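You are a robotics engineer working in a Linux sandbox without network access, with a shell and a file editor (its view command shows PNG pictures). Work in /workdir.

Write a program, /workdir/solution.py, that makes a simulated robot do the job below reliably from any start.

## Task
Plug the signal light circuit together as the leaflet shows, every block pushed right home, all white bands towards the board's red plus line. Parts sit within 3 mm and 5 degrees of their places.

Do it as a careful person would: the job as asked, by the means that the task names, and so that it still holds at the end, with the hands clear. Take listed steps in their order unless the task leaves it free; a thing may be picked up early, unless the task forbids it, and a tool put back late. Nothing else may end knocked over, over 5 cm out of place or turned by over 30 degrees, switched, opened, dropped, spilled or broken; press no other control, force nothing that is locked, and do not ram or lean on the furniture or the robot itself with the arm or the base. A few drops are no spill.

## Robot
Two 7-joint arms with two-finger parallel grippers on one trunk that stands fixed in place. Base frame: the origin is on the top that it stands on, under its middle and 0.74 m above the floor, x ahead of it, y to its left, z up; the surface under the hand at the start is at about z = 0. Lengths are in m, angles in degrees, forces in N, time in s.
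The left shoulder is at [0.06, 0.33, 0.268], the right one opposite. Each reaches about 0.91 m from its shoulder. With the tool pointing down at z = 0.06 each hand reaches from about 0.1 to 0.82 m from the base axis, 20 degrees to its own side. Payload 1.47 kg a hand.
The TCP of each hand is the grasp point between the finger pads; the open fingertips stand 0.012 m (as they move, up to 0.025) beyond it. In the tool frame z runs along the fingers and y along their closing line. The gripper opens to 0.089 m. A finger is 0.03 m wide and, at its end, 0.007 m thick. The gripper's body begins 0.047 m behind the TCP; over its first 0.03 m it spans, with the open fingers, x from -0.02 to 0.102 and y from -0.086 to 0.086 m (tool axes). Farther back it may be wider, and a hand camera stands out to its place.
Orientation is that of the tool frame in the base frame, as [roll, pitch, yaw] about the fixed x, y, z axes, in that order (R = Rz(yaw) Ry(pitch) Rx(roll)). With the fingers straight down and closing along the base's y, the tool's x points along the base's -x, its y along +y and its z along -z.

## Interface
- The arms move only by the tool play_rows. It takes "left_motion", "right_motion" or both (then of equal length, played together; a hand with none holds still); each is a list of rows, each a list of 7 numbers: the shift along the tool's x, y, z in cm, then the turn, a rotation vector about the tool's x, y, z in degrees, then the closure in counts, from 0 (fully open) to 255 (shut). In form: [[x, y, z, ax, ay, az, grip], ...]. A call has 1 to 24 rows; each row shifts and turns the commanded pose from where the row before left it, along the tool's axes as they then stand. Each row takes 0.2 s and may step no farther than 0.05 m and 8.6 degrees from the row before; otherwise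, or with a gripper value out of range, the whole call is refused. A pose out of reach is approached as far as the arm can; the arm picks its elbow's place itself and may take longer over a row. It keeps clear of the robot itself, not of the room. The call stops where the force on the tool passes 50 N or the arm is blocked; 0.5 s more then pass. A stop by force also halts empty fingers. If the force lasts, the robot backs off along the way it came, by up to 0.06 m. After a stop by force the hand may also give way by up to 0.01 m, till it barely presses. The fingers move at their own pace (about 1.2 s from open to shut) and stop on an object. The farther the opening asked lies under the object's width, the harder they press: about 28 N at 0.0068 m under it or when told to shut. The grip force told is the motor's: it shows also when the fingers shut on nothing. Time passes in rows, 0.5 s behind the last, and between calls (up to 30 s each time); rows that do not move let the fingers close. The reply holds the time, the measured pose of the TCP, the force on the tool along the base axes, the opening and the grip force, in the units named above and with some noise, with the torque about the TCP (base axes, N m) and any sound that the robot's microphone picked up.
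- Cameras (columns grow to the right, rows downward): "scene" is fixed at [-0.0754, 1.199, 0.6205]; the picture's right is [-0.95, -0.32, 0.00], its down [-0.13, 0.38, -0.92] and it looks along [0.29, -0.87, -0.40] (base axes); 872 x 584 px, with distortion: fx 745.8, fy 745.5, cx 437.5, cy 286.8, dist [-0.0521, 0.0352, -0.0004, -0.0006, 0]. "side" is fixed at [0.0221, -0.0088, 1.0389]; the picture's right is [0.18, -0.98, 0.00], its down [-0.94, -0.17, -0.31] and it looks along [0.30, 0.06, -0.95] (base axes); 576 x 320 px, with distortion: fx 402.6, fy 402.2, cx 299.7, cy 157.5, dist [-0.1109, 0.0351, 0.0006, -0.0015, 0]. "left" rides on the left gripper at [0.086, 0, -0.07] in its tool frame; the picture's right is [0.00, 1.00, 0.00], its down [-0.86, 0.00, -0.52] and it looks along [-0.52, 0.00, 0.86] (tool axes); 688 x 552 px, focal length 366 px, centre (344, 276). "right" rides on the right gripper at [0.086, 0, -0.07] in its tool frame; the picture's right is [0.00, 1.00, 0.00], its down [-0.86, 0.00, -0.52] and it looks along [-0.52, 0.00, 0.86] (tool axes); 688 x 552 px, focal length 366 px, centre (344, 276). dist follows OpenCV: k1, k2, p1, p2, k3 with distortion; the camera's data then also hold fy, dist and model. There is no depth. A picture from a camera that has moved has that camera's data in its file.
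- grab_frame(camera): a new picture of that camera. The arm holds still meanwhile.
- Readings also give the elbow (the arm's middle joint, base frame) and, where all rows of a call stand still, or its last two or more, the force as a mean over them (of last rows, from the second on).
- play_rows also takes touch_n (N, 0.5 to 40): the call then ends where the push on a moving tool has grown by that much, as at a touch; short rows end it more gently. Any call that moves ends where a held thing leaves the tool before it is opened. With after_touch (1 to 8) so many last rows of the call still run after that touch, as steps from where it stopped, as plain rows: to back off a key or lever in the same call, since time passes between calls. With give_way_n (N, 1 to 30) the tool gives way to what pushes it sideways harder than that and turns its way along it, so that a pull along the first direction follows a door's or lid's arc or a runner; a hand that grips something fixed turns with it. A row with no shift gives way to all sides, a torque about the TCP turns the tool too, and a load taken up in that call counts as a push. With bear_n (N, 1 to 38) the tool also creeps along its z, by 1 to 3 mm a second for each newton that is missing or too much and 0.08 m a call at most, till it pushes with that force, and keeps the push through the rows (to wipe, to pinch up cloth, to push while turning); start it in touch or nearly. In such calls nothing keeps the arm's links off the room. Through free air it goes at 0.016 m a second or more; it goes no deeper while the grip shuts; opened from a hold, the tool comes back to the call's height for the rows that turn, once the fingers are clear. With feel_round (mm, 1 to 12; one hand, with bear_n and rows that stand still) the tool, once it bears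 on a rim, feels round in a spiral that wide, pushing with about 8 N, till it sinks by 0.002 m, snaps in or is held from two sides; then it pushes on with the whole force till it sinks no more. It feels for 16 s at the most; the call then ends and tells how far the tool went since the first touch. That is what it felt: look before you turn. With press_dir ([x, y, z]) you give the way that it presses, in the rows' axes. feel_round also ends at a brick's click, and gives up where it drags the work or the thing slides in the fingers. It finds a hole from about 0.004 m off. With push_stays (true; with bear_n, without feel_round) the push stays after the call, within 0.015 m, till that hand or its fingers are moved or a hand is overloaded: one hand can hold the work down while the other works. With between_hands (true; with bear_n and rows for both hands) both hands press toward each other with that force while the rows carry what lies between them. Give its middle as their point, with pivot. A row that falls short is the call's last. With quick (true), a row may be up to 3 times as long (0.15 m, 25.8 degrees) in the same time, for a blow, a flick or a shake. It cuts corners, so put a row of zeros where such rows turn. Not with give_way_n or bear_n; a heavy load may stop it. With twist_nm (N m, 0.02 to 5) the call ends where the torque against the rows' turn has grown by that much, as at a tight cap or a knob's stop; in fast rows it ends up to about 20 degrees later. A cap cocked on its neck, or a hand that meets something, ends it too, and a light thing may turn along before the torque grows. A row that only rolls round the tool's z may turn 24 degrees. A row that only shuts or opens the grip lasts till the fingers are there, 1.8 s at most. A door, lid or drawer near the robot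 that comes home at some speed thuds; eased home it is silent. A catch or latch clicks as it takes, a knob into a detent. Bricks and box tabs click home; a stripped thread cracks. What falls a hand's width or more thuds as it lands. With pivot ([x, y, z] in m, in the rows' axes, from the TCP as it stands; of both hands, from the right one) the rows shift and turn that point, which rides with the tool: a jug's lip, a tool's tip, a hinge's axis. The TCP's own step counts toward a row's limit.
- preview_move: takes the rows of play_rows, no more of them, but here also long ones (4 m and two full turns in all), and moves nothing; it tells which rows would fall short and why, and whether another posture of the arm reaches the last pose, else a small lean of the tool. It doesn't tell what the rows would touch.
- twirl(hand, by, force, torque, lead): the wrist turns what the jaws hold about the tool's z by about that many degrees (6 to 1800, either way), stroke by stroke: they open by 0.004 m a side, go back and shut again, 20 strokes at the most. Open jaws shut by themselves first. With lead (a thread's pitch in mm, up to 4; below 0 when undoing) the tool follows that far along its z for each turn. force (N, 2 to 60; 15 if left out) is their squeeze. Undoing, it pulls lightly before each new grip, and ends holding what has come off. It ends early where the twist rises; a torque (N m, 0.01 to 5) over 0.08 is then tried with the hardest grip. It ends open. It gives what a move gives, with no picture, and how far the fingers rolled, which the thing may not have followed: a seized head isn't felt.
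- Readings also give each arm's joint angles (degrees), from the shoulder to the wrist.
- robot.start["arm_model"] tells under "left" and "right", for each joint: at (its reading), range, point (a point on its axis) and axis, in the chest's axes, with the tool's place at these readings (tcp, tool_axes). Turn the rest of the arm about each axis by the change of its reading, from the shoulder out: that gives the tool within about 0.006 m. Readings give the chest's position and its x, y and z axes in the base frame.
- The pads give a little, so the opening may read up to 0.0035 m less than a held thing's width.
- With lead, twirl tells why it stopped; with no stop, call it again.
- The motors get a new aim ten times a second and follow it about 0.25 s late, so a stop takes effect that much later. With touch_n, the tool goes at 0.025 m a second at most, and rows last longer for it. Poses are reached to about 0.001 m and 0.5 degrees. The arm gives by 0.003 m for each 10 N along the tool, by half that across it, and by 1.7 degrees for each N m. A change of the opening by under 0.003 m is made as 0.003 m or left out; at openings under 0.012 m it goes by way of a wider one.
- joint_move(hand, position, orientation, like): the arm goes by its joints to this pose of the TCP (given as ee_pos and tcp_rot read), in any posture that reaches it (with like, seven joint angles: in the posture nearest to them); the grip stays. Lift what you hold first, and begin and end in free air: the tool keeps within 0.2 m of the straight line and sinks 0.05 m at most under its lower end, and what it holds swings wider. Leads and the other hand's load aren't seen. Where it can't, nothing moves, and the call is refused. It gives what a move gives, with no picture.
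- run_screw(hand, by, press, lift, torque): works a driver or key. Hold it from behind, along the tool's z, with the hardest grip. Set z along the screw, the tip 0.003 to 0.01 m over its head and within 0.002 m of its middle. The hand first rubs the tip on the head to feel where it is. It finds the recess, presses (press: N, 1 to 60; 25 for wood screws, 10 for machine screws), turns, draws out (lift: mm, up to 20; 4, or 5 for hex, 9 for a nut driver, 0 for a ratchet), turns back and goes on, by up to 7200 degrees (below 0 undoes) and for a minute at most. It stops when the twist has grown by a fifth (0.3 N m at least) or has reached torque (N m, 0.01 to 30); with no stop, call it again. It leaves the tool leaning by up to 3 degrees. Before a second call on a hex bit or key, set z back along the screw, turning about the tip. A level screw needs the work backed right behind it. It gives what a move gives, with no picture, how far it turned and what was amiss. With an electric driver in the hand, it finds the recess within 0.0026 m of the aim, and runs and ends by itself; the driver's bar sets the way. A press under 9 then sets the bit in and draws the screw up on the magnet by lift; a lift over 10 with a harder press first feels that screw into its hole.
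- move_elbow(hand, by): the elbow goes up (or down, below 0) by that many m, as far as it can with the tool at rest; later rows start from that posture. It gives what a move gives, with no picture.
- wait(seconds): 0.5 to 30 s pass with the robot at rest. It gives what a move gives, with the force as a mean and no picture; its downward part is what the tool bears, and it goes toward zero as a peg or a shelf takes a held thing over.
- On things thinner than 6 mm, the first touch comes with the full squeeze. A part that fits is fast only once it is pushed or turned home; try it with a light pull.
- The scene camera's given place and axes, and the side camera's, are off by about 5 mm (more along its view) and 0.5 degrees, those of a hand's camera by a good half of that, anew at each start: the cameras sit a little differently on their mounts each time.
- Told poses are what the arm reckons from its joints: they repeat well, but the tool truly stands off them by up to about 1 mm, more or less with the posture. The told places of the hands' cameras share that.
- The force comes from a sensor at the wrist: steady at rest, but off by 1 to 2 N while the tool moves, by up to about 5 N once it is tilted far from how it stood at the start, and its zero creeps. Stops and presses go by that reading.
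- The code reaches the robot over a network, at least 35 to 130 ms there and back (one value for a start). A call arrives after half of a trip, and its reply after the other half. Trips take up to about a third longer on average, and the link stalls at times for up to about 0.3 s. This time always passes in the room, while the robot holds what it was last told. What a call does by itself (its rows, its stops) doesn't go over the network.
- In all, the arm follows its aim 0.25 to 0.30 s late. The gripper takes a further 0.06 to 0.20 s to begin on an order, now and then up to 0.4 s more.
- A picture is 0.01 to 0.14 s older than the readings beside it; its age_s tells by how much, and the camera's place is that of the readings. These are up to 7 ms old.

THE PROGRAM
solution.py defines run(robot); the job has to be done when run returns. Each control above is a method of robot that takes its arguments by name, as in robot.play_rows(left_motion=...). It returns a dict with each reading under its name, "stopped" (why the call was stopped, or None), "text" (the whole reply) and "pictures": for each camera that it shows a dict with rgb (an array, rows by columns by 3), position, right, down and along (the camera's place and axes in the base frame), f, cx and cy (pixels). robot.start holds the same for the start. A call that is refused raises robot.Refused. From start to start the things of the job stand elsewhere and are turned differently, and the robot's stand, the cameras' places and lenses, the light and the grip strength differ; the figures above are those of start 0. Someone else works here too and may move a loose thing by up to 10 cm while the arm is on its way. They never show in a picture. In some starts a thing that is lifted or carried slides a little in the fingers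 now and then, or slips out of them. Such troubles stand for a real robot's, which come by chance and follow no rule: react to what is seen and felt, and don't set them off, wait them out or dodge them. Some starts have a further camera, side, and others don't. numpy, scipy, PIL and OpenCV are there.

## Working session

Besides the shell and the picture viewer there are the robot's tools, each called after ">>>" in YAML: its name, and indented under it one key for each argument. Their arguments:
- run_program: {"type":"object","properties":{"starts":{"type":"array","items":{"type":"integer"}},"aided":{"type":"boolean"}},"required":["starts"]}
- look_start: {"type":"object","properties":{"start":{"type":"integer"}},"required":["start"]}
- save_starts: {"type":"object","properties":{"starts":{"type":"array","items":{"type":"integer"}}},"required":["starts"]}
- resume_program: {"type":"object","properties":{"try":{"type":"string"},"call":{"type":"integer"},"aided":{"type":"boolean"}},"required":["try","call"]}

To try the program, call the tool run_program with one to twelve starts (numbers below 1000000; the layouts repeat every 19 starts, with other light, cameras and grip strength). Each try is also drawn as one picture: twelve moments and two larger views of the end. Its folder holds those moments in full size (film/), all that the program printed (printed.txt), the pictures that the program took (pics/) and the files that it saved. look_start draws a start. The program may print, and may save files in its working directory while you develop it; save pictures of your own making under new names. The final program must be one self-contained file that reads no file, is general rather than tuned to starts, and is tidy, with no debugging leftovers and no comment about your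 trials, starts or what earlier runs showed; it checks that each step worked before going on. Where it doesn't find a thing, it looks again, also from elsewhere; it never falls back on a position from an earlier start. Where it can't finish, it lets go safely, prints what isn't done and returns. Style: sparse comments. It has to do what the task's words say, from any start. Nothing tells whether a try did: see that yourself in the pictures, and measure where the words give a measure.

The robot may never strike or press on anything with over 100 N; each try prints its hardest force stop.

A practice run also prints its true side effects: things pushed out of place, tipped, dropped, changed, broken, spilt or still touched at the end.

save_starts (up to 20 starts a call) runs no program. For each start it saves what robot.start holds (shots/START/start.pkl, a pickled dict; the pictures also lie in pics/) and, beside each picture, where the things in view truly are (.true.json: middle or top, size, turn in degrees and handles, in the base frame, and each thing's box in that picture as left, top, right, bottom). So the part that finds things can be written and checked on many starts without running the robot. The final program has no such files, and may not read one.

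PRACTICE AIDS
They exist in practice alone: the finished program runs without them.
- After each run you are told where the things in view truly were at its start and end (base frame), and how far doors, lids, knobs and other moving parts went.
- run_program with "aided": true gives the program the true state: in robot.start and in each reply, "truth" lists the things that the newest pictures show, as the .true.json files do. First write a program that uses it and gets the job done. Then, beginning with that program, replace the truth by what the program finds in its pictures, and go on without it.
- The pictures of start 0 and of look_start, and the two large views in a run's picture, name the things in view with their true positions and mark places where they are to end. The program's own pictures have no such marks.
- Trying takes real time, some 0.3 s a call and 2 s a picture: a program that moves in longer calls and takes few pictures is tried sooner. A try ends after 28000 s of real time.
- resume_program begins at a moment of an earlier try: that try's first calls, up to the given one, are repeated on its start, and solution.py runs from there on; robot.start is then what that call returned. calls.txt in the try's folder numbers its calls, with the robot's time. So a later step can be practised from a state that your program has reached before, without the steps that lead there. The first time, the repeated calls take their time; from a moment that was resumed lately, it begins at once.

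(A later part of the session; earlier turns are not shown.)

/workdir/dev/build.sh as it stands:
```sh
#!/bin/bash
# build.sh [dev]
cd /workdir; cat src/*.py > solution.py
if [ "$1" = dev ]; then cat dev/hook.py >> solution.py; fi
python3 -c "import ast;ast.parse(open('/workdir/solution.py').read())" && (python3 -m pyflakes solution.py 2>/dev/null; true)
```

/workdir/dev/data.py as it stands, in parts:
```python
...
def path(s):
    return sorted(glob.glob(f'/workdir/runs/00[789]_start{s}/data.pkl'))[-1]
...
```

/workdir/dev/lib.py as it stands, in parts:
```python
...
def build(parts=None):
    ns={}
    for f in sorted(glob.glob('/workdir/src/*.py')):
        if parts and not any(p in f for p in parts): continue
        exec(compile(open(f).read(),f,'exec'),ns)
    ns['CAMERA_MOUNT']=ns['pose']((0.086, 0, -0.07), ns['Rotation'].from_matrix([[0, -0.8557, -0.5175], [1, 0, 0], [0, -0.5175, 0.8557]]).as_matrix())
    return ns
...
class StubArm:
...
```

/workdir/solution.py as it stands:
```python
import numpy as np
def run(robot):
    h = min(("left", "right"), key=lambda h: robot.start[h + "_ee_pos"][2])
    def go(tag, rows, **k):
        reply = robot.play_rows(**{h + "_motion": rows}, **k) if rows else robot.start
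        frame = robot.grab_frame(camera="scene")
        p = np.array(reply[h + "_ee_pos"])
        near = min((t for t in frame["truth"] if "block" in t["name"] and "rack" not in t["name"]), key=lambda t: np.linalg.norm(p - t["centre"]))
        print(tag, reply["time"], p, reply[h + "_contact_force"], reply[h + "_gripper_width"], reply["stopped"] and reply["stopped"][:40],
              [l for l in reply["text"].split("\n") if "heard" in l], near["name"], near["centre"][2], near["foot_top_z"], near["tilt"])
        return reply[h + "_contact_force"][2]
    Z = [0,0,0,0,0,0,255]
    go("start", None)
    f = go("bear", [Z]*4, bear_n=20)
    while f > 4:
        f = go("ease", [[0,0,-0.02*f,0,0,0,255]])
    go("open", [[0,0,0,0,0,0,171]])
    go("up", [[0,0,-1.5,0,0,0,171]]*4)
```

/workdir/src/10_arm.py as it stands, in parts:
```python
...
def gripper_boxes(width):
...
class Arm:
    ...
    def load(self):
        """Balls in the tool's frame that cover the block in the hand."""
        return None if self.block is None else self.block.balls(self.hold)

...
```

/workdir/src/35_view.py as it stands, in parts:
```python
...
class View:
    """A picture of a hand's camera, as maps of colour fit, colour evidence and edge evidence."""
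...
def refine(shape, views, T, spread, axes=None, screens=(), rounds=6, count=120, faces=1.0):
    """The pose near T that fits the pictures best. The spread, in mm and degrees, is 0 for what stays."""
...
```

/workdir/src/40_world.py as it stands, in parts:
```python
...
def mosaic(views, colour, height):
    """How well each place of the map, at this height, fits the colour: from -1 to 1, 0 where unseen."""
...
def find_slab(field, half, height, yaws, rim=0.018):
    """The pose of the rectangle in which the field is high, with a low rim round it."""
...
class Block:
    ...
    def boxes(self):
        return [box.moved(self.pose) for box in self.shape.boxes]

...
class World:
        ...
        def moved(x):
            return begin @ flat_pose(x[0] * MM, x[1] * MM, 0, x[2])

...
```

```bash
cd /workdir; export OMP_NUM_THREADS=1
dev/build.sh dev; timeout 500 python3 dev/t_job.py 0 7 2>&1 | tail -5
```

```text
The circuit is complete.
0 sim 413 real 10 calls 223 joint 66
The circuit is complete.
7 sim 387 real 15 calls 209 joint 69
```

>>> run_program:
  starts: [150,151,152,153,154,155,156,157,158,159]

```text
start 150: the program ran to its end; ended at 659 s after 444 calls; force stops 0; side effects: none; picture: runs/036_start150/film.png
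truly, at the start (base frame, m): plug-in board middle [0.335, 0.07, 0.014], turned -90.0 degrees; battery block middle [0.157, -0.181, 0.01], turned 61.0 degrees; fuse block middle [0.31, 0.417, 0.011], turned -151.0 degrees; link block middle [0.295, -0.275, 0.011], turned -34.0 degrees; green button block middle [0.277, 0.347, 0.029], turned -90.0 degrees; resistor block middle [0.393, 0.283, 0.029], turned -90.0 degrees; green light block middle [0.406, -0.129, 0.033], turned -87.0 degrees; red button block middle [0.409, -0.193, 0.029], turned -87.0 degrees; resistor block middle [0.216, -0.105, 0.011], turned -53.0 degrees; red light block middle [0.2, 0.294, 0.011], turned 4.0 degrees; yellow button block middle [0.348, -0.132, 0.029], turned -87.0 degrees; resistor block middle [0.335, 0.283, 0.029], turned -90.0 degrees; yellow light block middle [0.46, 0.338, 0.011], turned -114.0 degrees; black block rack middle [0.335, 0.315, 0.011], turned -90.0 degrees; blue block rack middle [0.349, -0.164, 0.011], turned -87.0 degrees; signal circuit leaflet middle [0.582, 0.026, 0.133], turned -94.0 degrees
truly, at the end (base frame, m): plug-in board middle [0.334, 0.069, 0.014], turned -90.0 degrees; battery block middle [0.282, 0.165, 0.053], turned -90.0 degrees; fuse block middle [0.334, 0.165, 0.035], turned 90.0 degrees; link block middle [0.386, 0.165, 0.035], turned 90.0 degrees; green button block middle [0.282, 0.095, 0.035], turned -90.0 degrees; resistor block middle [0.334, 0.095, 0.035], turned -90.0 degrees; green light block middle [0.386, 0.095, 0.039], turned -90.0 degrees; red button block middle [0.282, 0.034, 0.035], turned -90.0 degrees; resistor block middle [0.334, -0.027, 0.035], turned -90.0 degrees; red light block middle [0.386, 0.034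, 0.039], turned -90.0 degrees; yellow button block middle [0.282, -0.027, 0.035], turned -90.0 degrees; resistor block middle [0.334, 0.034, 0.035], turned -90.0 degrees; yellow light block middle [0.386, -0.027, 0.039], turned -90.0 degrees; signal circuit leaflet middle [0.582, 0.026, 0.133], turned -94.0 degrees; blue block rack middle [0.349, -0.164, 0.011], turned -87.0 degrees; black block rack middle [0.335, 0.315, 0.011], turned -90.0 degrees
The circuit is complete.

start 151: the program ran to its end; ended at 1722 s after 1336 calls; force stops 0; side effects: none; picture: runs/036_start151/film.png
truly, at the start (base frame, m): plug-in board middle [0.235, 0.07, 0.014], turned -90.0 degrees; battery block middle [0.177, -0.207, 0.047], turned -90.0 degrees; fuse block middle [0.21, 0.417, 0.011], turned -6.0 degrees; link block middle [0.235, -0.207, 0.029], turned -90.0 degrees; green button block middle [0.176, 0.344, 0.029], turned -93.0 degrees; resistor block middle [0.288, 0.274, 0.029], turned -93.0 degrees; green light block middle [0.293, -0.143, 0.033], turned -90.0 degrees; red button block middle [0.361, -0.208, 0.011], turned 154.0 degrees; resistor block middle [0.113, -0.203, 0.011], turned -96.0 degrees; red light block middle [0.173, 0.28, 0.033], turned 87.0 degrees; yellow button block middle [0.198, -0.087, 0.011], turned -21.0 degrees; resistor block middle [0.23, 0.277, 0.029], turned -93.0 degrees; yellow light block middle [0.292, 0.338, 0.033], turned 87.0 degrees; signal circuit leaflet middle [0.503, 0.121, 0.133], turned -93.0 degrees; black block rack middle [0.232, 0.309, 0.011], turned -93.0 degrees; blue block rack middle [0.235, -0.175, 0.011], turned -90.0 degrees
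truly, at the end (base frame, m): plug-in board middle [0.235, 0.07, 0.014], turned -90.0 degrees; battery block middle [0.177, -0.207, 0.047], turned -90.0 degrees; fuse block middle [0.21, 0.417, 0.011], turned -6.0 degrees; link block middle [0.235, -0.207, 0.029], turned -90.0 degrees; green button block middle [0.176, 0.344, 0.029], turned -93.0 degrees; resistor block middle [0.288, 0.274, 0.029], turned -93.0 degrees; green light block middle [0.293, -0.143, 0.033], turned -90.0 degrees; red button block middle [0.361, -0.208, 0.011], turned 154.0 degrees; resistor block middle [0.113, -0.203, 0.011], turned -96.0 degrees; red light block middle [0.173, 0.28, 0.033], turned 87.0 degrees; yellow button block middle [0.198, -0.087, 0.011], turned -21.0 degrees; resistor block middle [0.23, 0.277, 0.029], turned -93.0 degrees; yellow light block middle [0.292, 0.338, 0.033], turned 87.0 degrees; signal circuit leaflet middle [0.503, 0.121, 0.133], turned -93.0 degrees; blue block rack middle [0.235, -0.175, 0.011], turned -90.0 degrees; black block rack middle [0.232, 0.309, 0.011], turned -93.0 degrees
Starting afresh: the board was not found.
Starting afresh: the board was not found.
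Starting afresh: the board was not found.
Starting afresh: the board was not found.
Starting afresh: the board was not found.
Starting afresh: the board was not found.
Starting afresh: the board was not found.
Starting afresh: the board was not found.
Starting afresh: the board was not found.
Starting afresh: the board was not found.
Starting afresh: the board was not found.
Starting afresh: the board was not found.
Starting afresh: the board was not found.
Starting afresh: the board was not found.
Starting afresh: the board was not found.
Starting afresh: the board was not found.
Starting afresh: the board was not found.
Starting afresh: the board was not found.
Starting afresh: the board was not found.
Starting afresh: the board was not found.
Not done: green light, resistor, green button, red light, resistor, red button, yellow light, resistor, yellow button, link, fuse, battery.

start 152: the program ran to its end; ended at 618 s after 414 calls; force stops 0; side effects: none; picture: runs/036_start152/film.png
truly, at the start (base frame, m): plug-in board middle [0.365, 0.12, 0.014], turned -94.0 degrees; battery block middle [0.261, -0.17, 0.047], turned -89.0 degrees; fuse block middle [0.335, 0.397, 0.029], turned -90.0 degrees; link block middle [0.358, -0.22, 0.011], turned 110.0 degrees; green button block middle [0.277, 0.397, 0.029], turned -90.0 degrees; resistor block middle [0.393, 0.333, 0.029], turned -90.0 degrees; green light block middle [0.376, -0.104, 0.033], turned -89.0 degrees; red button block middle [0.45, -0.186, 0.011], turned -55.0 degrees; resistor block middle [0.23, -0.041, 0.011], turned -129.0 degrees; red light block middle [0.212, 0.338, 0.011], turned -117.0 degrees; yellow button block middle [0.318, -0.105, 0.029], turned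 -89.0 degrees; resistor block middle [0.335, 0.333, 0.029], turned -90.0 degrees; yellow light block middle [0.483, 0.402, 0.011], turned -27.0 degrees; black block rack middle [0.335, 0.365, 0.011], turned -90.0 degrees; blue block rack middle [0.318, -0.137, 0.011], turned -89.0 degrees; signal circuit leaflet middle [0.598, 0.066, 0.133], turned -92.0 degrees
truly, at the end (base frame, m): plug-in board middle [0.364, 0.121, 0.014], turned -94.0 degrees; battery block middle [0.319, 0.22, 0.053], turned -94.0 degrees; fuse block middle [0.371, 0.216, 0.035], turned -94.0 degrees; link block middle [0.423, 0.213, 0.036], turned -94.0 degrees; green button block middle [0.314, 0.15, 0.035], turned -94.0 degrees; resistor block middle [0.366, 0.147, 0.035], turned -94.0 degrees; green light block middle [0.418, 0.143, 0.039], turned -94.0 degrees; red button block middle [0.311, 0.089, 0.035], turned -94.0 degrees; resistor block middle [0.359, 0.025, 0.035], turned -94.0 degrees; red light block middle [0.414, 0.082, 0.039], turned -94.0 degrees; yellow button block middle [0.307, 0.028, 0.035], turned -94.0 degrees; resistor block middle [0.362, 0.086, 0.035], turned -94.0 degrees; yellow light block middle [0.41, 0.022, 0.039], turned -94.0 degrees; signal circuit leaflet middle [0.598, 0.066, 0.133], turned -92.0 degrees; blue block rack middle [0.318, -0.137, 0.011], turned -89.0 degrees; black block rack middle [0.335, 0.365, 0.011], turned -90.0 degrees
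The circuit is complete.

start 153: the program ran to its end; ended at 714 s after 454 calls; force stops 0; side effects: none; picture: runs/036_start153/film.png
truly, at the start (base frame, m): plug-in board middle [0.245, -0.006, 0.014], turned 9.0 degrees; battery block middle [0.162, -0.252, 0.01], turned -76.0 degrees; fuse block middle [0.22, 0.374, 0.011], turned 179.0 degrees; link block middle [0.305, -0.251, 0.029], turned -82.0 degrees; green button block middle [0.172, 0.252, 0.011], turned 60.0 degrees; resistor block middle [0.343, 0.233, 0.029], turned -90.0 degrees; green light block middle [0.354, -0.18, 0.033], turned -82.0 degrees; red button block middle [0.363, -0.243, 0.029], turned -82.0 degrees; resistor block middle [0.15, -0.186, 0.011], turned -125.0 degrees; red light block middle [0.174, 0.165, 0.011], turned -116.0 degrees; yellow button block middle [0.297, -0.188, 0.029], turned -82.0 degrees; resistor block middle [0.285, 0.233, 0.029], turned -90.0 degrees; yellow light block middle [0.425, 0.272, 0.011], turned 144.0 degrees; signal circuit leaflet middle [0.542, 0.118, 0.133], turned -92.0 degrees; black block rack middle [0.285, 0.265, 0.011], turned -90.0 degrees; blue block rack middle [0.301, -0.22, 0.011], turned -82.0 degrees
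truly, at the end (base frame, m): plug-in board middle [0.245, -0.006, 0.014], turned 10.0 degrees; battery block middle [0.159, -0.074, 0.053], turned 10.0 degrees; fuse block middle [0.15, -0.022, 0.035], turned -170.0 degrees; link block middle [0.141, 0.029, 0.035], turned 10.0 degrees; green button block middle [0.228, -0.062, 0.035], turned -170.0 degrees; resistor block middle [0.279, -0.001, 0.035], turned -170.0 degrees; green light block middle [0.21, 0.041, 0.039], turned 10.0 degrees; red button block middle [0.288, -0.051, 0.035], turned 10.0 degrees; resistor block middle [0.339, 0.01, 0.035], turned -170.0 degrees; red light block middle [0.271, 0.051, 0.039], turned 10.0 degrees; yellow button block middle [0.348, -0.042, 0.035], turned 10.0 degrees; resistor block middle [0.219, -0.01, 0.035], turned -170.0 degrees; yellow light block middle [0.331, 0.061, 0.039], turned 10.0 degrees; blue block rack middle [0.301, -0.22, 0.011], turned -82.0 degrees; signal circuit leaflet middle [0.542, 0.118, 0.133], turned -92.0 degrees; black block rack middle [0.285, 0.265, 0.011], turned -90.0 degrees
The circuit is complete.

start 154: the program ran to its end; ended at 662 s after 419 calls; force stops 0; side effects: none; picture: runs/036_start154/film.png
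truly, at the start (base frame, m): plug-in board middle [0.299, 0.006, 0.014], turned 89.0 degrees; battery block middle [0.227, -0.257, 0.047], turned -90.0 degrees; fuse block middle [0.275, 0.349, 0.011], turned 12.0 degrees; link block middle [0.285, -0.257, 0.029], turned -90.0 degrees; green button block middle [0.227, 0.297, 0.029], turned -90.0 degrees; resistor block middle [0.343, 0.233, 0.029], turned -90.0 degrees; green light block middle [0.343, -0.193, 0.033], turned -90.0 degrees; red button block middle [0.343, -0.257, 0.029], turned -90.0 degrees; resistor block middle [0.153, -0.137, 0.011], turned 116.0 degrees; red light block middle [0.227, 0.233, 0.033], turned 90.0 degrees; yellow button block middle [0.285, -0.193, 0.029], turned -90.0 degrees; resistor block middle [0.285, 0.233, 0.029], turned -90.0 degrees; yellow light block middle [0.404, 0.306, 0.011], turned 36.0 degrees; signal circuit leaflet middle [0.547, -0.039, 0.133], turned -86.0 degrees; black block rack middle [0.285, 0.265, 0.011], turned -90.0 degrees; blue block rack middle [0.285, -0.225, 0.011], turned -90.0 degrees
truly, at the end (base frame, m): plug-in board middle [0.299, 0.006, 0.014], turned 89.0 degrees; battery block middle [0.349, -0.091, 0.053], turned 89.0 degrees; fuse block middle [0.298, -0.09, 0.035], turned 89.0 degrees; link block middle [0.246, -0.089, 0.035], turned -91.0 degrees; green button block middle [0.351, -0.021, 0.035], turned -91.0 degrees; resistor block middle [0.3, 0.041, 0.035], turned -91.0 degrees; green light block middle [0.247, -0.019, 0.039], turned 89.0 degrees; red button block middle [0.352, 0.04, 0.035], turned -91.0 degrees; resistor block middle [0.301, 0.102, 0.035], turned 89.0 degrees; red light block middle [0.248, 0.042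, 0.039], turned 89.0 degrees; yellow button block middle [0.353, 0.101, 0.035], turned -91.0 degrees; resistor block middle [0.299, -0.02, 0.035], turned -91.0 degrees; yellow light block middle [0.249, 0.103, 0.039], turned 89.0 degrees; signal circuit leaflet middle [0.547, -0.039, 0.133], turned -86.0 degrees; blue block rack middle [0.285, -0.225, 0.011], turned -90.0 degrees; black block rack middle [0.285, 0.265, 0.011], turned -90.0 degrees
Starting afresh: the resistor is not in the right hand.
The circuit is complete.

start 155: the program ran to its end; ended at 623 s after 418 calls; force stops 0; side effects: none; picture: runs/036_start155/film.png
truly, at the start (base frame, m): plug-in board middle [0.335, -0.03, 0.014], turned -90.0 degrees; battery block middle [0.228, -0.282, 0.01], turned 94.0 degrees; fuse block middle [0.351, 0.248, 0.029], turned -95.0 degrees; link block middle [0.34, -0.293, 0.029], turned -89.0 degrees; green button block middle [0.165, 0.267, 0.011], turned 39.0 degrees; resistor block middle [0.404, 0.179, 0.029], turned -95.0 degrees; green light block middle [0.396, -0.228, 0.033], turned -89.0 degrees; red button block middle [0.398, -0.292, 0.029], turned -89.0 degrees; resistor block middle [0.147, -0.221, 0.011], turned 94.0 degrees; red light block middle [0.22, 0.171, 0.011], turned 105.0 degrees; yellow button block middle [0.338, -0.229, 0.029], turned -89.0 degrees; resistor block middle [0.346, 0.184, 0.029], turned -95.0 degrees; yellow light block middle [0.409, 0.243, 0.033], turned 85.0 degrees; black block rack middle [0.349, 0.216, 0.011], turned -95.0 degrees; blue block rack middle [0.339, -0.261, 0.011], turned -89.0 degrees; signal circuit leaflet middle [0.598, -0.046, 0.133], turned -90.0 degrees
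truly, at the end (base frame, m): plug-in board middle [0.334, -0.029, 0.014], turned -90.0 degrees; battery block middle [0.282, 0.067, 0.053], turned -90.0 degrees; fuse block middle [0.334, 0.067, 0.035], turned -90.0 degrees; link block middle [0.386, 0.067, 0.035], turned -90.0 degrees; green button block middle [0.283, -0.003, 0.035], turned -90.0 degrees; resistor block middle [0.335, -0.064, 0.035], turned -90.0 degrees; green light block middle [0.386, -0.003, 0.039], turned -90.0 degrees; red button block middle [0.283, -0.064, 0.035], turned -90.0 degrees; resistor block middle [0.335, -0.125, 0.035], turned 90.0 degrees; red light block middle [0.387, -0.064, 0.039], turned -90.0 degrees; yellow button block middle [0.283, -0.125, 0.035], turned -90.0 degrees; resistor block middle [0.334, -0.003, 0.035], turned -90.0 degrees; yellow light block middle [0.387, -0.125, 0.039], turned -90.0 degrees; black block rack middle [0.349, 0.216, 0.011], turned -95.0 degrees; blue block rack middle [0.339, -0.261, 0.011], turned -89.0 degrees; signal circuit leaflet middle [0.598, -0.046, 0.133], turned -90.0 degrees
The circuit is complete.

start 156: the program ran to its end; ended at 779 s after 498 calls; force stops 0; side effects: none; picture: runs/036_start156/film.png
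truly, at the start (base frame, m): plug-in board middle [0.335, 0.02, 0.014], turned -90.0 degrees; battery block middle [0.187, -0.28, 0.01], turned 59.0 degrees; fuse block middle [0.297, 0.383, 0.011], turned 8.0 degrees; link block middle [0.335, -0.257, 0.029], turned -90.0 degrees; green button block middle [0.158, 0.317, 0.011], turned -110.0 degrees; resistor block middle [0.393, 0.233, 0.029], turned -90.0 degrees; green light block middle [0.465, -0.206, 0.011], turned -167.0 degrees; red button block middle [0.361, -0.313, 0.011], turned -167.0 degrees; resistor block middle [0.152, -0.156, 0.011], turned 162.0 degrees; red light block middle [0.222, 0.256, 0.011], turned 101.0 degrees; yellow button block middle [0.335, -0.193, 0.029], turned -90.0 degrees; resistor block middle [0.335, 0.233, 0.029], turned -90.0 degrees; yellow light block middle [0.393, 0.297, 0.033], turned 90.0 degrees; blue block rack middle [0.335, -0.225, 0.011], turned -90.0 degrees; black block rack middle [0.335, 0.265, 0.011], turned -90.0 degrees; signal circuit leaflet middle [0.583, 0.057, 0.133], turned -86.0 degrees
truly, at the end (base frame, m): plug-in board middle [0.335, 0.02, 0.014], turned -90.0 degrees; battery block middle [0.284, 0.116, 0.053], turned -90.0 degrees; fuse block middle [0.335, 0.116, 0.035], turned 90.0 degrees; link block middle [0.387, 0.116, 0.035], turned -90.0 degrees; green button block middle [0.283, 0.046, 0.035], turned 90.0 degrees; resistor block middle [0.335, 0.046, 0.035], turned -90.0 degrees; green light block middle [0.387, 0.046, 0.039], turned -90.0 degrees; red button block middle [0.283, -0.015, 0.035], turned -90.0 degrees; resistor block middle [0.335, -0.076, 0.035], turned 90.0 degrees; red light block middle [0.387, -0.015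, 0.039], turned -90.0 degrees; yellow button block middle [0.283, -0.076, 0.035], turned -90.0 degrees; resistor block middle [0.335, -0.015, 0.035], turned -90.0 degrees; yellow light block middle [0.387, -0.076, 0.039], turned -90.0 degrees; signal circuit leaflet middle [0.583, 0.057, 0.133], turned -86.0 degrees; blue block rack middle [0.335, -0.225, 0.011], turned -90.0 degrees; black block rack middle [0.335, 0.265, 0.011], turned -90.0 degrees
Starting afresh: the right arm found no way to the other hand.
The circuit is complete.

start 157: the program ran to its end; ended at 742 s after 489 calls; force stops 0; side effects: none; picture: runs/036_start157/film.png
truly, at the start (base frame, m): plug-in board middle [0.325, 0.123, 0.014], turned -4.0 degrees; battery block middle [0.227, -0.234, 0.01], turned 93.0 degrees; fuse block middle [0.335, 0.347, 0.029], turned -90.0 degrees; link block middle [0.376, -0.266, 0.011], turned -159.0 degrees; green button block middle [0.277, 0.347, 0.029], turned -90.0 degrees; resistor block middle [0.393, 0.283, 0.029], turned -90.0 degrees; green light block middle [0.449, -0.188, 0.011], turned -141.0 degrees; red button block middle [0.393, -0.207, 0.029], turned -90.0 degrees; resistor block middle [0.212, -0.137, 0.011], turned -81.0 degrees; red light block middle [0.196, 0.289, 0.011], turned -101.0 degrees; yellow button block middle [0.335, -0.143, 0.029], turned -90.0 degrees; resistor block middle [0.335, 0.283, 0.029], turned -90.0 degrees; yellow light block middle [0.393, 0.347, 0.033], turned 90.0 degrees; signal circuit leaflet middle [0.609, 0.027, 0.133], turned -92.0 degrees; black block rack middle [0.335, 0.315, 0.011], turned -90.0 degrees; blue block rack middle [0.335, -0.175, 0.011],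 turned -90.0 degrees
truly, at the end (base frame, m): plug-in board middle [0.325, 0.123, 0.014], turned -4.0 degrees; battery block middle [0.226, 0.078, 0.053], turned -4.0 degrees; fuse block middle [0.229, 0.13, 0.035], turned 176.0 degrees; link block middle [0.233, 0.181, 0.035], turned 176.0 degrees; green button block middle [0.295, 0.073, 0.035], turned 176.0 degrees; resistor block middle [0.299, 0.125, 0.035], turned 176.0 degrees; green light block middle [0.303, 0.177, 0.039], turned -4.0 degrees; red button block middle [0.356, 0.069, 0.035], turned -4.0 degrees; resistor block middle [0.421, 0.116, 0.035], turned 176.0 degrees; red light block middle [0.364, 0.172, 0.039], turned -4.0 degrees; yellow button block middle [0.417, 0.064, 0.035], turned -4.0 degrees; resistor block middle [0.36, 0.121, 0.035], turned 176.0 degrees; yellow light block middle [0.425, 0.168, 0.039], turned -4.0 degrees; black block rack middle [0.335, 0.315, 0.011], turned -90.0 degrees; signal circuit leaflet middle [0.609, 0.027, 0.133], turned -92.0 degrees; blue block rack middle [0.335, -0.175, 0.011], turned -90.0 degrees
Starting afresh: the right hand did not get hold of the resistor.
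The circuit is complete.

start 158: the program ran to its end; ended at 581 s after 394 calls; force stops 0; side effects: none; picture: runs/036_start158/film.png
truly, at the start (base frame, m): plug-in board middle [0.335, -0.08, 0.014], turned -90.0 degrees; battery block middle [0.19, -0.323, 0.01], turned -112.0 degrees; fuse block middle [0.335, 0.197, 0.029], turned -90.0 degrees; link block middle [0.316, -0.395, 0.029], turned -86.0 degrees; green button block middle [0.277, 0.197, 0.029], turned -90.0 degrees; resistor block middle [0.393, 0.133, 0.029], turned -90.0 degrees; green light block middle [0.393, -0.293, 0.033], turned -90.0 degrees; red button block middle [0.451, -0.352, 0.011], turned 73.0 degrees; resistor block middle [0.277, -0.293, 0.029], turned -90.0 degrees; red light block middle [0.216, 0.166, 0.011], turned 31.0 degrees; yellow button block middle [0.335, -0.293, 0.029], turned -90.0 degrees; resistor block middle [0.335, 0.133, 0.029], turned -90.0 degrees; yellow light block middle [0.393, 0.197, 0.033], turned 90.0 degrees; black block rack middle [0.335, 0.165, 0.011], turned -90.0 degrees; signal circuit leaflet middle [0.599, -0.048, 0.133], turned -87.0 degrees; blue block rack middle [0.335, -0.325, 0.011], turned -90.0 degrees
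truly, at the end (base frame, m): plug-in board middle [0.335, -0.079, 0.014], turned -90.0 degrees; battery block middle [0.283, 0.016, 0.053], turned -90.0 degrees; fuse block middle [0.335, 0.017, 0.035], turned -90.0 degrees; link block middle [0.387, 0.017, 0.035], turned 90.0 degrees; green button block middle [0.283, -0.054, 0.035], turned -90.0 degrees; resistor block middle [0.335, -0.114, 0.035], turned -90.0 degrees; green light block middle [0.387, -0.053, 0.039], turned -90.0 degrees; red button block middle [0.283, -0.115, 0.035], turned -90.0 degrees; resistor block middle [0.335, -0.175, 0.035], turned -90.0 degrees; red light block middle [0.387, -0.114, 0.039], turned -90.0 degrees; yellow button block middle [0.283, -0.176, 0.035], turned -90.0 degrees; resistor block middle [0.335, -0.053, 0.035], turned -90.0 degrees; yellow light block middle [0.387, -0.175, 0.039], turned -90.0 degrees; signal circuit leaflet middle [0.599, -0.048, 0.133], turned -87.0 degrees; black block rack middle [0.335, 0.165, 0.011], turned -90.0 degrees; blue block rack middle [0.335, -0.325, 0.011], turned -90.0 degrees
The circuit is complete.

start 159: the program ran to its end; ended at 601 s after 376 calls; force stops 0; side effects: none; picture: runs/036_start159/film.png
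truly, at the start (base frame, m): plug-in board middle [0.285, -0.03, 0.014], turned -90.0 degrees; battery block middle [0.227, -0.307, 0.047], turned -90.0 degrees; fuse block middle [0.257, 0.281, 0.029], turned -90.0 degrees; link block middle [0.285, -0.307, 0.029], turned -90.0 degrees; green button block middle [0.227, 0.247, 0.029], turned -90.0 degrees; resistor block middle [0.343, 0.183, 0.029], turned -90.0 degrees; green light block middle [0.343, -0.243, 0.033], turned -90.0 degrees; red button block middle [0.343, -0.307, 0.029], turned -90.0 degrees; resistor block middle [0.17, -0.323, 0.011], turned 92.0 degrees; red light block middle [0.16, 0.143, 0.011], turned 30.0 degrees; yellow button block middle [0.285, -0.243, 0.029], turned -90.0 degrees; resistor block middle [0.285, 0.183, 0.029], turned -90.0 degrees; yellow light block middle [0.343, 0.247, 0.033], turned 90.0 degrees; signal circuit leaflet middle [0.543, -0.076, 0.133], turned -96.0 degrees; black block rack middle [0.285, 0.215, 0.011], turned -90.0 degrees; blue block rack middle [0.285, -0.275, 0.011], turned -90.0 degrees
truly, at the end (base frame, m): plug-in board middle [0.285, -0.03, 0.014], turned -90.0 degrees; battery block middle [0.233, 0.066, 0.053], turned -90.0 degrees; fuse block middle [0.285, 0.066, 0.035], turned -90.0 degrees; link block middle [0.337, 0.066, 0.035], turned -90.0 degrees; green button block middle [0.233, -0.004, 0.035], turned -90.0 degrees; resistor block middle [0.285, -0.065, 0.035], turned -90.0 degrees; green light block middle [0.337, -0.004, 0.039], turned -90.0 degrees; red button block middle [0.233, -0.065, 0.035], turned -90.0 degrees; resistor block middle [0.285, -0.126, 0.035], turned 90.0 degrees; red light block middle [0.337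, -0.065, 0.039], turned -90.0 degrees; yellow button block middle [0.233, -0.126, 0.035], turned -90.0 degrees; resistor block middle [0.285, -0.004, 0.035], turned -90.0 degrees; yellow light block middle [0.337, -0.126, 0.039], turned -90.0 degrees; signal circuit leaflet middle [0.543, -0.076, 0.133], turned -96.0 degrees; blue block rack middle [0.285, -0.275, 0.011], turned -90.0 degrees; black block rack middle [0.285, 0.215, 0.011], turned -90.0 degrees
The circuit is complete.
```

```bash
cd /workdir; ls runs/036_start151/pics | head -20; ls -la runs/036_start151; cat dev/lib.py; cat dev/t_survey.py; sed -n '/def landmarks/,/^def print_misses/p' src/35_view.py src/40_world.py
```

```text
000_left.json
000_left.png
000_right.json
000_right.png
000_scene.json
000_scene.png
000_side.json
000_side.png
007_left.json
007_left.png
010_left.json
010_left.png
014_left.json
014_left.png
017_left.json
017_left.png
021_right.json
021_right.png
024_right.json
024_right.png
total 217076
drwxr-xr-x   4 agent agent      4096 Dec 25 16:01 .
drwxr-xr-x 117 agent agent      4096 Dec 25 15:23 ..
-rw-r--r--   1 agent agent     28906 Jan  1  1970 calls.txt
drwxr-xr-x   2 agent agent      4096 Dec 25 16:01 film
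-rw-r--r--   1 agent agent   1533960 Jan  1  1970 film.png
-rw-r--r--   1 agent agent     52989 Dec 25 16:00 log.txt
drwxr-xr-x   2 agent agent     36864 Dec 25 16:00 pics
-rw-r--r--   1 agent agent       980 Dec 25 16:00 printed.txt
-rw-r--r--   1 agent agent     94876 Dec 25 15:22 solution.py
-rw-r--r--   1 agent agent 220496958 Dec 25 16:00 views.pkl
import glob,pickle,numpy as np,sys,json
def build(parts=None):
    ns={}
    for f in sorted(glob.glob('/workdir/src/*.py')):
        if parts and not any(p in f for p in parts): continue
        exec(compile(open(f).read(),f,'exec'),ns)
    ns['CAMERA_MOUNT']=ns['pose']((0.086, 0, -0.07), ns['Rotation'].from_matrix([[0, -0.8557, -0.5175], [1, 0, 0], [0, -0.5175, 0.8557]]).as_matrix())
    return ns
class Fake:
    """kinematic stand-in"""
    class Refused(Exception): pass
    def __init__(s,start,ns=None):
        s.start=pickle.load(open(f'/workdir/shots/{start}/start.pkl','rb'))
        s.start['truth']=json.load(open(f'/workdir/shots/{start}/pics/000_scene.true.json'))['things']
        s.ns=ns; s.log=[]; s.t=0
        if ns: s.arms={h:ns['Arm'](h,s.start) for h in ('left','right')}
    def reply(s,text=''):
        from scipy.spatial.transform import Rotation as R
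        r=dict(stopped=None,text=text,time=s.t)
        for h,a in s.arms.items():
            r[h+'_ee_pos']=a.pose[:3,3]; r[h+'_tcp_rot']=R.from_matrix(a.pose[:3,:3]).as_euler('xyz',degrees=True)
            r[h+'_joint angles']=np.degrees(a.q); r[h+'_contact_force']=np.zeros(3); r[h+'_gripper_width']=a.width
        return r
    def joint_move(s,hand,position,orientation,like):
        from scipy.spatial.transform import Rotation as R
        a=s.arms[hand]; s.t+=1.5+np.abs(np.radians(like)-a.q).max()*0.8; a.q=np.radians(like); a.pose=s.ns['pose'](position,R.from_euler('xyz',orientation,degrees=True).as_matrix())
        s.log.append((hand,'joint',np.round(like))); return s.reply()
    def play_rows(s,left_motion=None,right_motion=None,**o):
        text=''
        for h,rows in (('left',left_motion),('right',right_motion)):
            if rows is None: continue
            a=s.arms[h]
            for r in rows:
                a.pose=a.pose@s.ns['twist'](np.r_[np.array(r[:3])/100,np.radians(r[3:6])])
                Q,ok=a.solve(a.pose,a.q[None]); a.q=Q[0]; a.width=max(0.021,0.0893-0.000352*r[6])
                if not ok[0]: text='short by'
            s.t+=0.5+0.2*len(rows); s.log.append((h,'rows',len(rows)))
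        return s.reply(text)
    def grab_frame(s,camera): return dict(pictures={camera:dict(rgb=np.zeros((4,4,3),np.uint8))},truth=s.start['truth'])
class StubArm:
    def __init__(s,name): s.name=name; s.camera_error=np.eye(4); s.gains=np.ones(3); s.width=0.0887
def views_of(ns,d,arms=None):
    arms=arms or {h:StubArm(h) for h in ('left','right')}
    vs=[]
    for p in d['pics']:
        a=arms[p['hand']]; a.width=p['width']; a.pose=p['pose']; a.mount=ns['CAMERA_MOUNT']; v=ns['View'](p['pic'],a); v.rgb=p['pic']['rgb']; v.tag=p['tag']; vs.append(v)
    return arms,vs
def draw(ns,im,view,shape,T,col=(0,255,255),sc=1,off=(0,0)):
    import cv2
    keep,w,ch,_=ns['exposed'](shape,view,T,())
    keep=keep[shape.edge[keep]|(shape.part[keep]==shape.mark)&(shape.mark>0)]
    uv=(view.project(ns['apply'](T,shape.points[keep]))-off+0.5)*sc-0.5
    for u,v in uv: cv2.circle(im,(int(u*8),int(v*8)),4,col,-1,cv2.LINE_AA,3)

def calibrated(ns,s):
    import data,os
    d=data.load(s); f=f'/tmp/calib{s}.pkl'; w=ns['World']()
    if not os.path.exists(f):
        arms,vs=views_of(ns,d); sv=[v for v in vs if v.tag=='survey']
        w.find_board(sv); w.calibrate(vs); w.find_racks(sv); w.find_leaflet(sv)
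        pickle.dump((arms,w.fixtures,w.leaflet),open(f,'wb'))
    arms,w.fixtures,w.leaflet=pickle.load(open(f,'rb'))
    arms,vs=views_of(ns,d,arms)
    return d,w,arms,vs
def centre_of(ns,kind,T):
    top={'battery':64,'link':30}.get(kind,36 if 'light' in kind else 29)
    return ns['apply'](T,np.array([[0,0,(top-15)/2000]]))[0]

def records(run):
    out=[]
    with open(glob.glob(f'/workdir/runs/{run}*/views.pkl')[0],'rb') as f:
        while True:
            try: out.append(pickle.load(f))
            except (EOFError,pickle.UnpicklingError): return out
def revive(ns,r):
    import cv2
    arms={}
    for h,d in r['arms'].items():
        a=arms[h]=StubArm(h); a.__dict__.update(d)
    a=arms[r['hand']]; o=arms['left' if r['hand']=='right' else 'right']
    v=ns['View'](dict(rgb=cv2.imdecode(r['png'],1),f=r['f'],cx=r['centre'][0]+0.5,cy=r['centre'][1]+0.5),a,[b.moved(o.pose) for b in ns['gripper_boxes'](o.width)])
    v.rgb=v.picture
    w=ns['World'](); w.fixtures,w.leaflet=r['fixtures'],r['leaflet']
    for k,T,slot in r['blocks']:
        b=ns['Block'](k,T); b.slot=slot; w.blocks.append(b)
    return v,w,arms
def crop(ns,v,shape,Ts,r=60,sc=4,gamma=0.7,text=''):
    import cv2
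    c=v.project(ns['apply'](Ts[0],shape.middle[None]))[0].astype(int)
    c=np.clip(c,0,(v.width,v.height))
    im=cv2.copyMakeBorder(v.rgb,r,r,r,r,0)[c[1]:c[1]+2*r,c[0]:c[0]+2*r]
    im=cv2.resize((255*(im/255.)**gamma).astype(np.uint8),None,fx=sc,fy=sc,interpolation=cv2.INTER_CUBIC)
    for T,col in zip(Ts,((0,255,255),(255,0,255),(255,255,0))): draw(ns,im,v,shape,T,col,sc,c-r)
    cv2.putText(im,text,(3,14),0,0.45,(255,0,0),1)
    return im
"""margins of the first survey in logged runs"""
import sys,os,time; sys.path.insert(0,'/workdir/dev')
from lib import *
np.set_printoptions(linewidth=200,precision=1,suppress=True)
ns=build(); globals().update(ns)
D=[d for d in sorted(glob.glob('/workdir/runs/0*_start*')) if os.path.basename(d)>='018' and os.path.exists(d+'/views.pkl')]
for d in D[int(sys.argv[1])::2]:
    R=[]
    with open(d+'/views.pkl','rb') as f:
        try:
            for k in range(15): R.append(pickle.load(f))
        except EOFError: pass
    arms={h:StubArm(h) for h in ('left','right')}; vs=[]
    for r in R[:14]:
        if r['tag']!='look_from': break
        a=arms[r['hand']]; a.__dict__.update(r['arms'][r['hand']]); o=r['arms'][OTHER[r['hand']]]
        vs.append(View(dict(rgb=cv2.imdecode(r['png'],1),f=r['f'],cx=r['centre'][0]+0.5,cy=r['centre'][1]+0.5),a,[b.moved(o['pose']) for b in gripper_boxes(o['width'])]))
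    w=World(); v=vs[:8]; ok=w.find_board(v); w.find_leaflet(v); ok&=w.calibrate(vs); ok&=w.track_board(v); w.find_racks(v); w.find_leaflet(v); w.find_blocks(v)
    out=[]
    for b in w.blocks:
        m=Match(b.shape,pictures_of(v,b.middle)[:4],b.pose,w.screens(b))
        if m.edges<0.33 or m.body<0.6 or m.mark<0.36: out.append('%s(%s) e%.2f b%.2f m%.2f s%.1f'%(b.kind,'up' if b.pose[2,2]>0.7 else 'ly',m.edges,m.body,m.mark,m.shown))
    if len(R)>14:
        for k,T,_ in R[14]['blocks']:
            g=min((gap(T,b.pose)[0] for b in w.blocks if b.kind==k),default=1)
            if g>0.0015: out.append('CHANGED %s %.1f'%(k,1000*g))
    clip=np.mean([(x.picture.max(2)>=253).mean() for x in v])
    print(os.path.basename(d),ok,len(w.blocks),'clip %.2f'%clip,arms['left'].gains.round(2).tolist(),'; '.join(out),flush=True)
    def landmarks(self, board, reach, screens=()):
        """The board's printed marks that are found within reach of their places, and their pixels."""
        found = []
        for mark, template in zip(LANDMARKS, PRINTS):
            area = apply(board, patch(mark, 0.0068 + reach, PRINT_STEP))
            if not self.clear_of(board, mark, screens):
                continue
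            match = cv2.matchTemplate(-self.sample(self.grey, self.project(area)).astype(np.float32),
                                      template, cv2.TM_CCOEFF_NORMED)
            _, best, _, (u, v) = cv2.minMaxLoc(match)
            if best > 0.75 and 0 < min(u, v) and max(u, v) < len(match) - 1:
                peak = [k + (a - c) / (2 * (a - 2 * b + c) - 1e-9)
                        for k, (a, b, c) in ((u, match[v, u - 1:u + 2]), (v, match[v - 1:v + 2, u]))]
                place = np.r_[mark + (np.array(peak) - (len(match) - 1) / 2) * PRINT_STEP, 0]
                found.append((*mark, 0, *self.project(apply(board, place[None]))[0]))
        return np.array(found).reshape(-1, 5)


def exposed(shape, view, T, screens):
    weight, channel = (a[0] for a in view.sight(shape, T[None]))
    whole = weight.sum()
    keep = np.flatnonzero(weight > 0)
    keep = keep[view.shows(apply(T, shape.points[keep]), screens)]
    return keep, weight[keep], channel[keep], whole


def refine(shape, views, T, spread, axes=None, screens=(), rounds=6, count=120, faces=1.0):
    """The pose near T that fits the pictures best. The spread, in mm and degrees, is 0 for what stays."""
    random = np.random.default_rng(1)
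    pivot = pose(apply(T, shape.middle[None])[0], axes)
    scale = np.asarray(spread) * np.repeat([MM, math.pi / 180], 3)
    mean, width = np.zeros(6), np.eye(6)
    for k in range(rounds):
        if k % 3 == 0:
            seen = [(view, *exposed(shape, view, pivot @ twist(mean * scale) @ inverse(pivot) @ T, screens))
                    for view in views]
        steps = mean + np.vstack([np.zeros(6), random.normal(size=(count, 6)) @ width])
        poses = pivot @ twist(steps * scale) @ inverse(pivot) @ T
        scores = -2.0 * (steps ** 2 * (scale > 0)).sum(1)
        for view, keep, weight, channel, _ in seen:
            if len(keep):
                evidence = view.evidence(shape.points[keep], poses, channel)
                scores += evidence @ np.where(shape.edge[keep], weight, faces * weight)
        best = steps[np.argsort(-scores)[:count // 10]]
        mean = np.average(best, 0, np.linspace(1, 0.2, len(best)))
        width = np.linalg.cholesky(np.cov(best.T) + 0.15 * width.T @ width + 1e-6 * np.eye(6)).T
    return pivot @ twist(mean * scale) @ inverse(pivot) @ T


class Match:
    """How well a shape at a pose agrees with pictures."""

    def __init__(self, shape, views, T, screens=()):
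        self.pose, self.score, self.shown = T, 0.0, 0.0
        sums, weights = np.zeros((2, len(shape.boxes) + 1))
        for view in views:
            keep, weight, channel, whole = exposed(shape, view, T, screens)
            if not len(keep):
                continue
            evidence = view.evidence(shape.points[keep], T[None], channel)[0]
            fit = view.sample(view.fits, view.project(apply(T, shape.points[keep])), shape.channel[keep].clip(0)) / 255
            group = np.where(shape.edge[keep], len(shape.boxes), shape.part[keep])
            sums += np.bincount(group, weight * np.where(shape.edge[keep], evidence, fit), len(sums))
            weights += np.bincount(group, weight, len(sums))
            self.score += float(evidence @ weight)
            self.shown += weight.sum() / whole
        self.edges = sums[-1] / (weights[-1] + 1e-6)
        self.body, self.mark = (sums[[0, shape.mark]] + 8) / (weights[[0, shape.mark]] + 16)
        self.rate = self.score / (weights.sum() + 1e-6)

    @property
    def likely(self):
        return self.shown > 0.5 and self.mark > 0.25 and (self.edges > 0.24 and self.body > 0.4
                                                          or self.edges > 0.4 and self.body > 0.2)

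    @property
    def fair(self):
        """Enough for a block that is expected there: glare or shade may dull one of its colours."""
        dull, bright = sorted((self.body, self.mark))
        return self.likely or self.shown > 0.5 and bright > 0.4 and self.edges > (0.33 if dull > 0.1 else 0.4)

    @property
    def sure(self):
        return self.likely and self.edges > 0.36 and self.body > 0.65 and self.mark > 0.38


# ---------------------------------------------------------------- where things are

MAP_STEP = 0.003
MAP = patch((0.3, 0), 0.6, MAP_STEP)[:, 100:-95]
# A block at rest: upright, on either side or on either end.
RESTS = np.array([flat_pose(0, 0, z, yaw) @ turn(axis, angle) for yaw in range(0, 360, 15) for axis, angle, z in
                  (("x", 0, 0), ("y", 90, 0.0105), ("y", -90, 0.0105), ("x", 90, 0.018), ("x", -90, 0.018))])


def mosaic(views, colour, height):
    """How well each place of the map, at this height, fits the colour: from -1 to 1, 0 where unseen."""
    total, count = np.zeros((2,) + MAP.shape[:2], np.float32)
    for view in views:
        pixels = view.project(MAP + (0, 0, height))
        seen = view.sample(view.open, pixels)
        total += seen * (view.sample(view.fits, pixels, CHANNEL[colour]) / 127.5 - 1)
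        count += seen
    return total / np.maximum(count, 1)


def find_slab(field, half, height, yaws, rim=0.018):
    """The pose of the rectangle in which the field is high, with a low rim round it."""
    best = (-np.inf, None)
    for yaw in yaws:
        local = np.abs(patch((0, 0), math.hypot(*half) + rim, MAP_STEP) @ turn("z", yaw)[:3, :3])
        out = np.maximum(local[..., 0] - half[0], local[..., 1] - half[1])
        _, score, _, (u, v) = cv2.minMaxLoc(cv2.filter2D(field, -1, (2.0 * (out < 0) - (out < rim)).astype(np.float32),
                                                         borderType=cv2.BORDER_CONSTANT))
        best = max(best, (score, flat_pose(*MAP[v, u, :2], height, yaw)), key=lambda b: b[0])
    return best[1]


def over(T, half, points, margin=0.0):
    return (np.abs(apply(inverse(T), points)[..., :2]) < half[:2] + margin).all(-1)


def pictures_of(views, point):
    """The pictures that show the point, nearest first."""
    around = point + grid(*[(-0.008, 0.008)] * 3)
    return sorted((view for view in views if view.shows(around).any()),
                  key=lambda view: np.linalg.norm(view.pose[:3, 3] - point) + 0.3 * (1 - view.shows(around).mean()))


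def print_misses(found, board):
```

View /workdir/runs/036_start151/film.png

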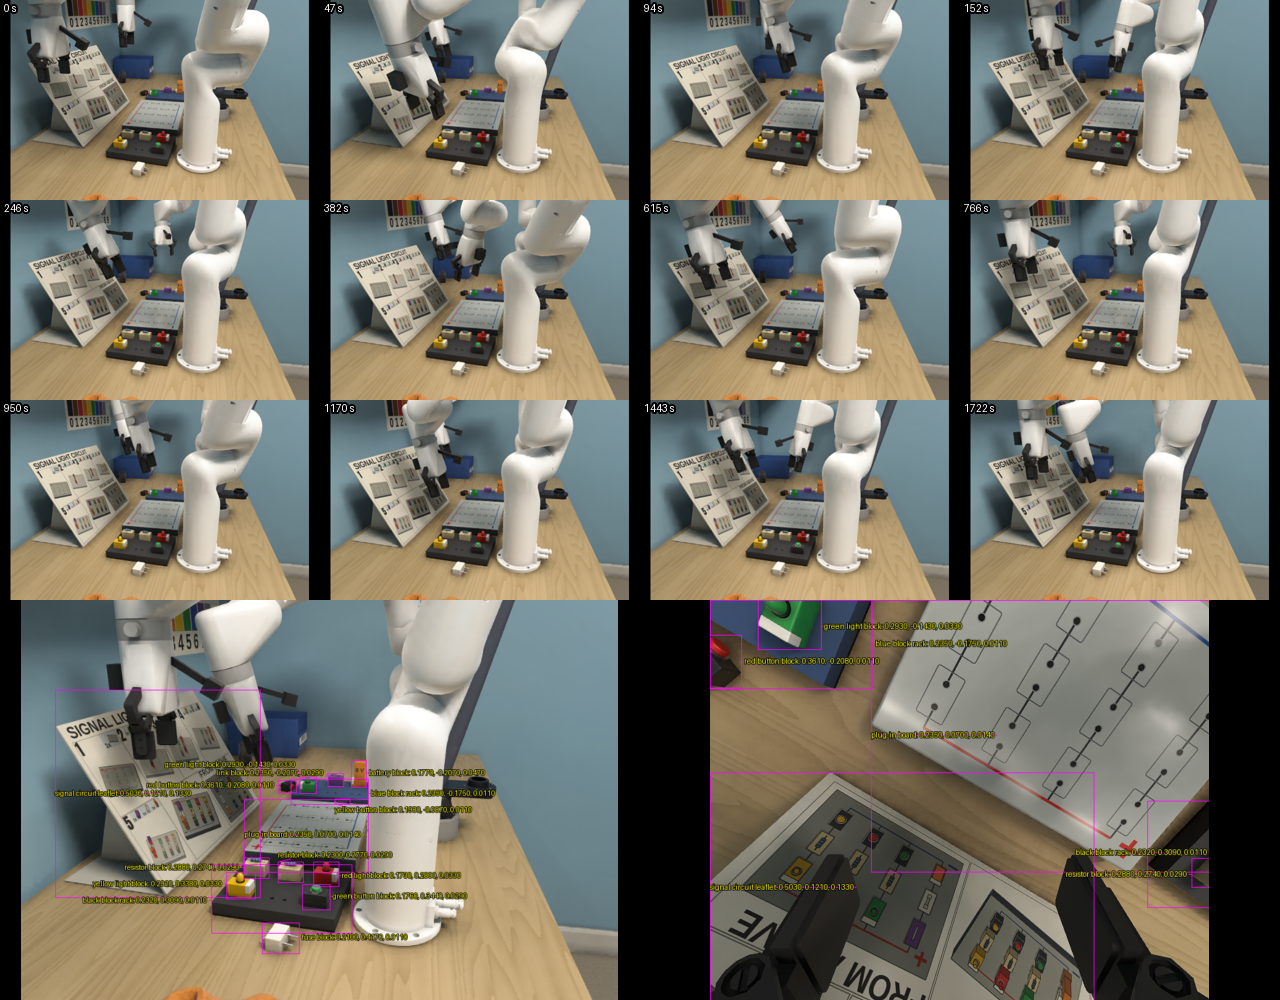

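```bash
cd /workdir; export OMP_NUM_THREADS=1; cat > dev/v_board.py <<'E'
import sys,os; sys.path.insert(0,'/workdir/dev')
from lib import *
np.set_printoptions(linewidth=200,precision=3,suppress=True)
ns=build(); globals().update(ns)
def first_views(run,n=8):
    R=[]
    with open(glob.glob(f'/workdir/runs/{run}*/views.pkl')[0],'rb') as f:
        for k in range(n): R.append(pickle.load(f))
    arms={h:StubArm(h) for h in ('left','right')}; vs=[]
    for r in R:
        a=arms[r['hand']]; a.__dict__.update(r['arms'][r['hand']]); o=r['arms'][OTHER[r['hand']]]
        vs.append(View(dict(rgb=cv2.imdecode(r['png'],1),f=r['f'],cx=r['centre'][0]+0.5,cy=r['centre'][1]+0.5),a,[b.moved(o['pose']) for b in gripper_boxes(o['width'])]))
    return arms,vs
if __name__=='__main__':
    arms,vs=first_views(sys.argv[1])
    field=mosaic(vs,'white',BOARD_TOP); shape=FIXTURES['board']
    T=find_slab(field,shape.boxes[0].half[:2],BOARD_TOP,range(0,180,3)); print(T[:3,3],math.degrees(math.atan2(T[1,0],T[0,0])))
    T=refine(shape,vs,T,(5,5,0,0,0,2)); print(T[:3,3],math.degrees(math.atan2(T[1,0],T[0,0])))
    ims=[cv2.resize(v.picture,None,fx=0.5,fy=0.5,interpolation=cv2.INTER_AREA) for v in vs]
    top=np.vstack([np.hstack(ims[:4]),np.hstack(ims[4:8])])
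    f=cv2.cvtColor(((field.T[::-1,::-1]+1)*127).astype(np.uint8),cv2.COLOR_GRAY2RGB); f=cv2.resize(f,None,fx=2,fy=2)
    f=cv2.copyMakeBorder(f,0,0,0,top.shape[1]-f.shape[1],0)
    cv2.imwrite('/tmp/m.png',np.vstack([top,f])[...,::-1])
E
python3 dev/v_board.py 036_start151
```

```text
[0.498 0.204 0.028] 89.99999999999999
[0.511 0.199 0.028] 87.09294845893145
```

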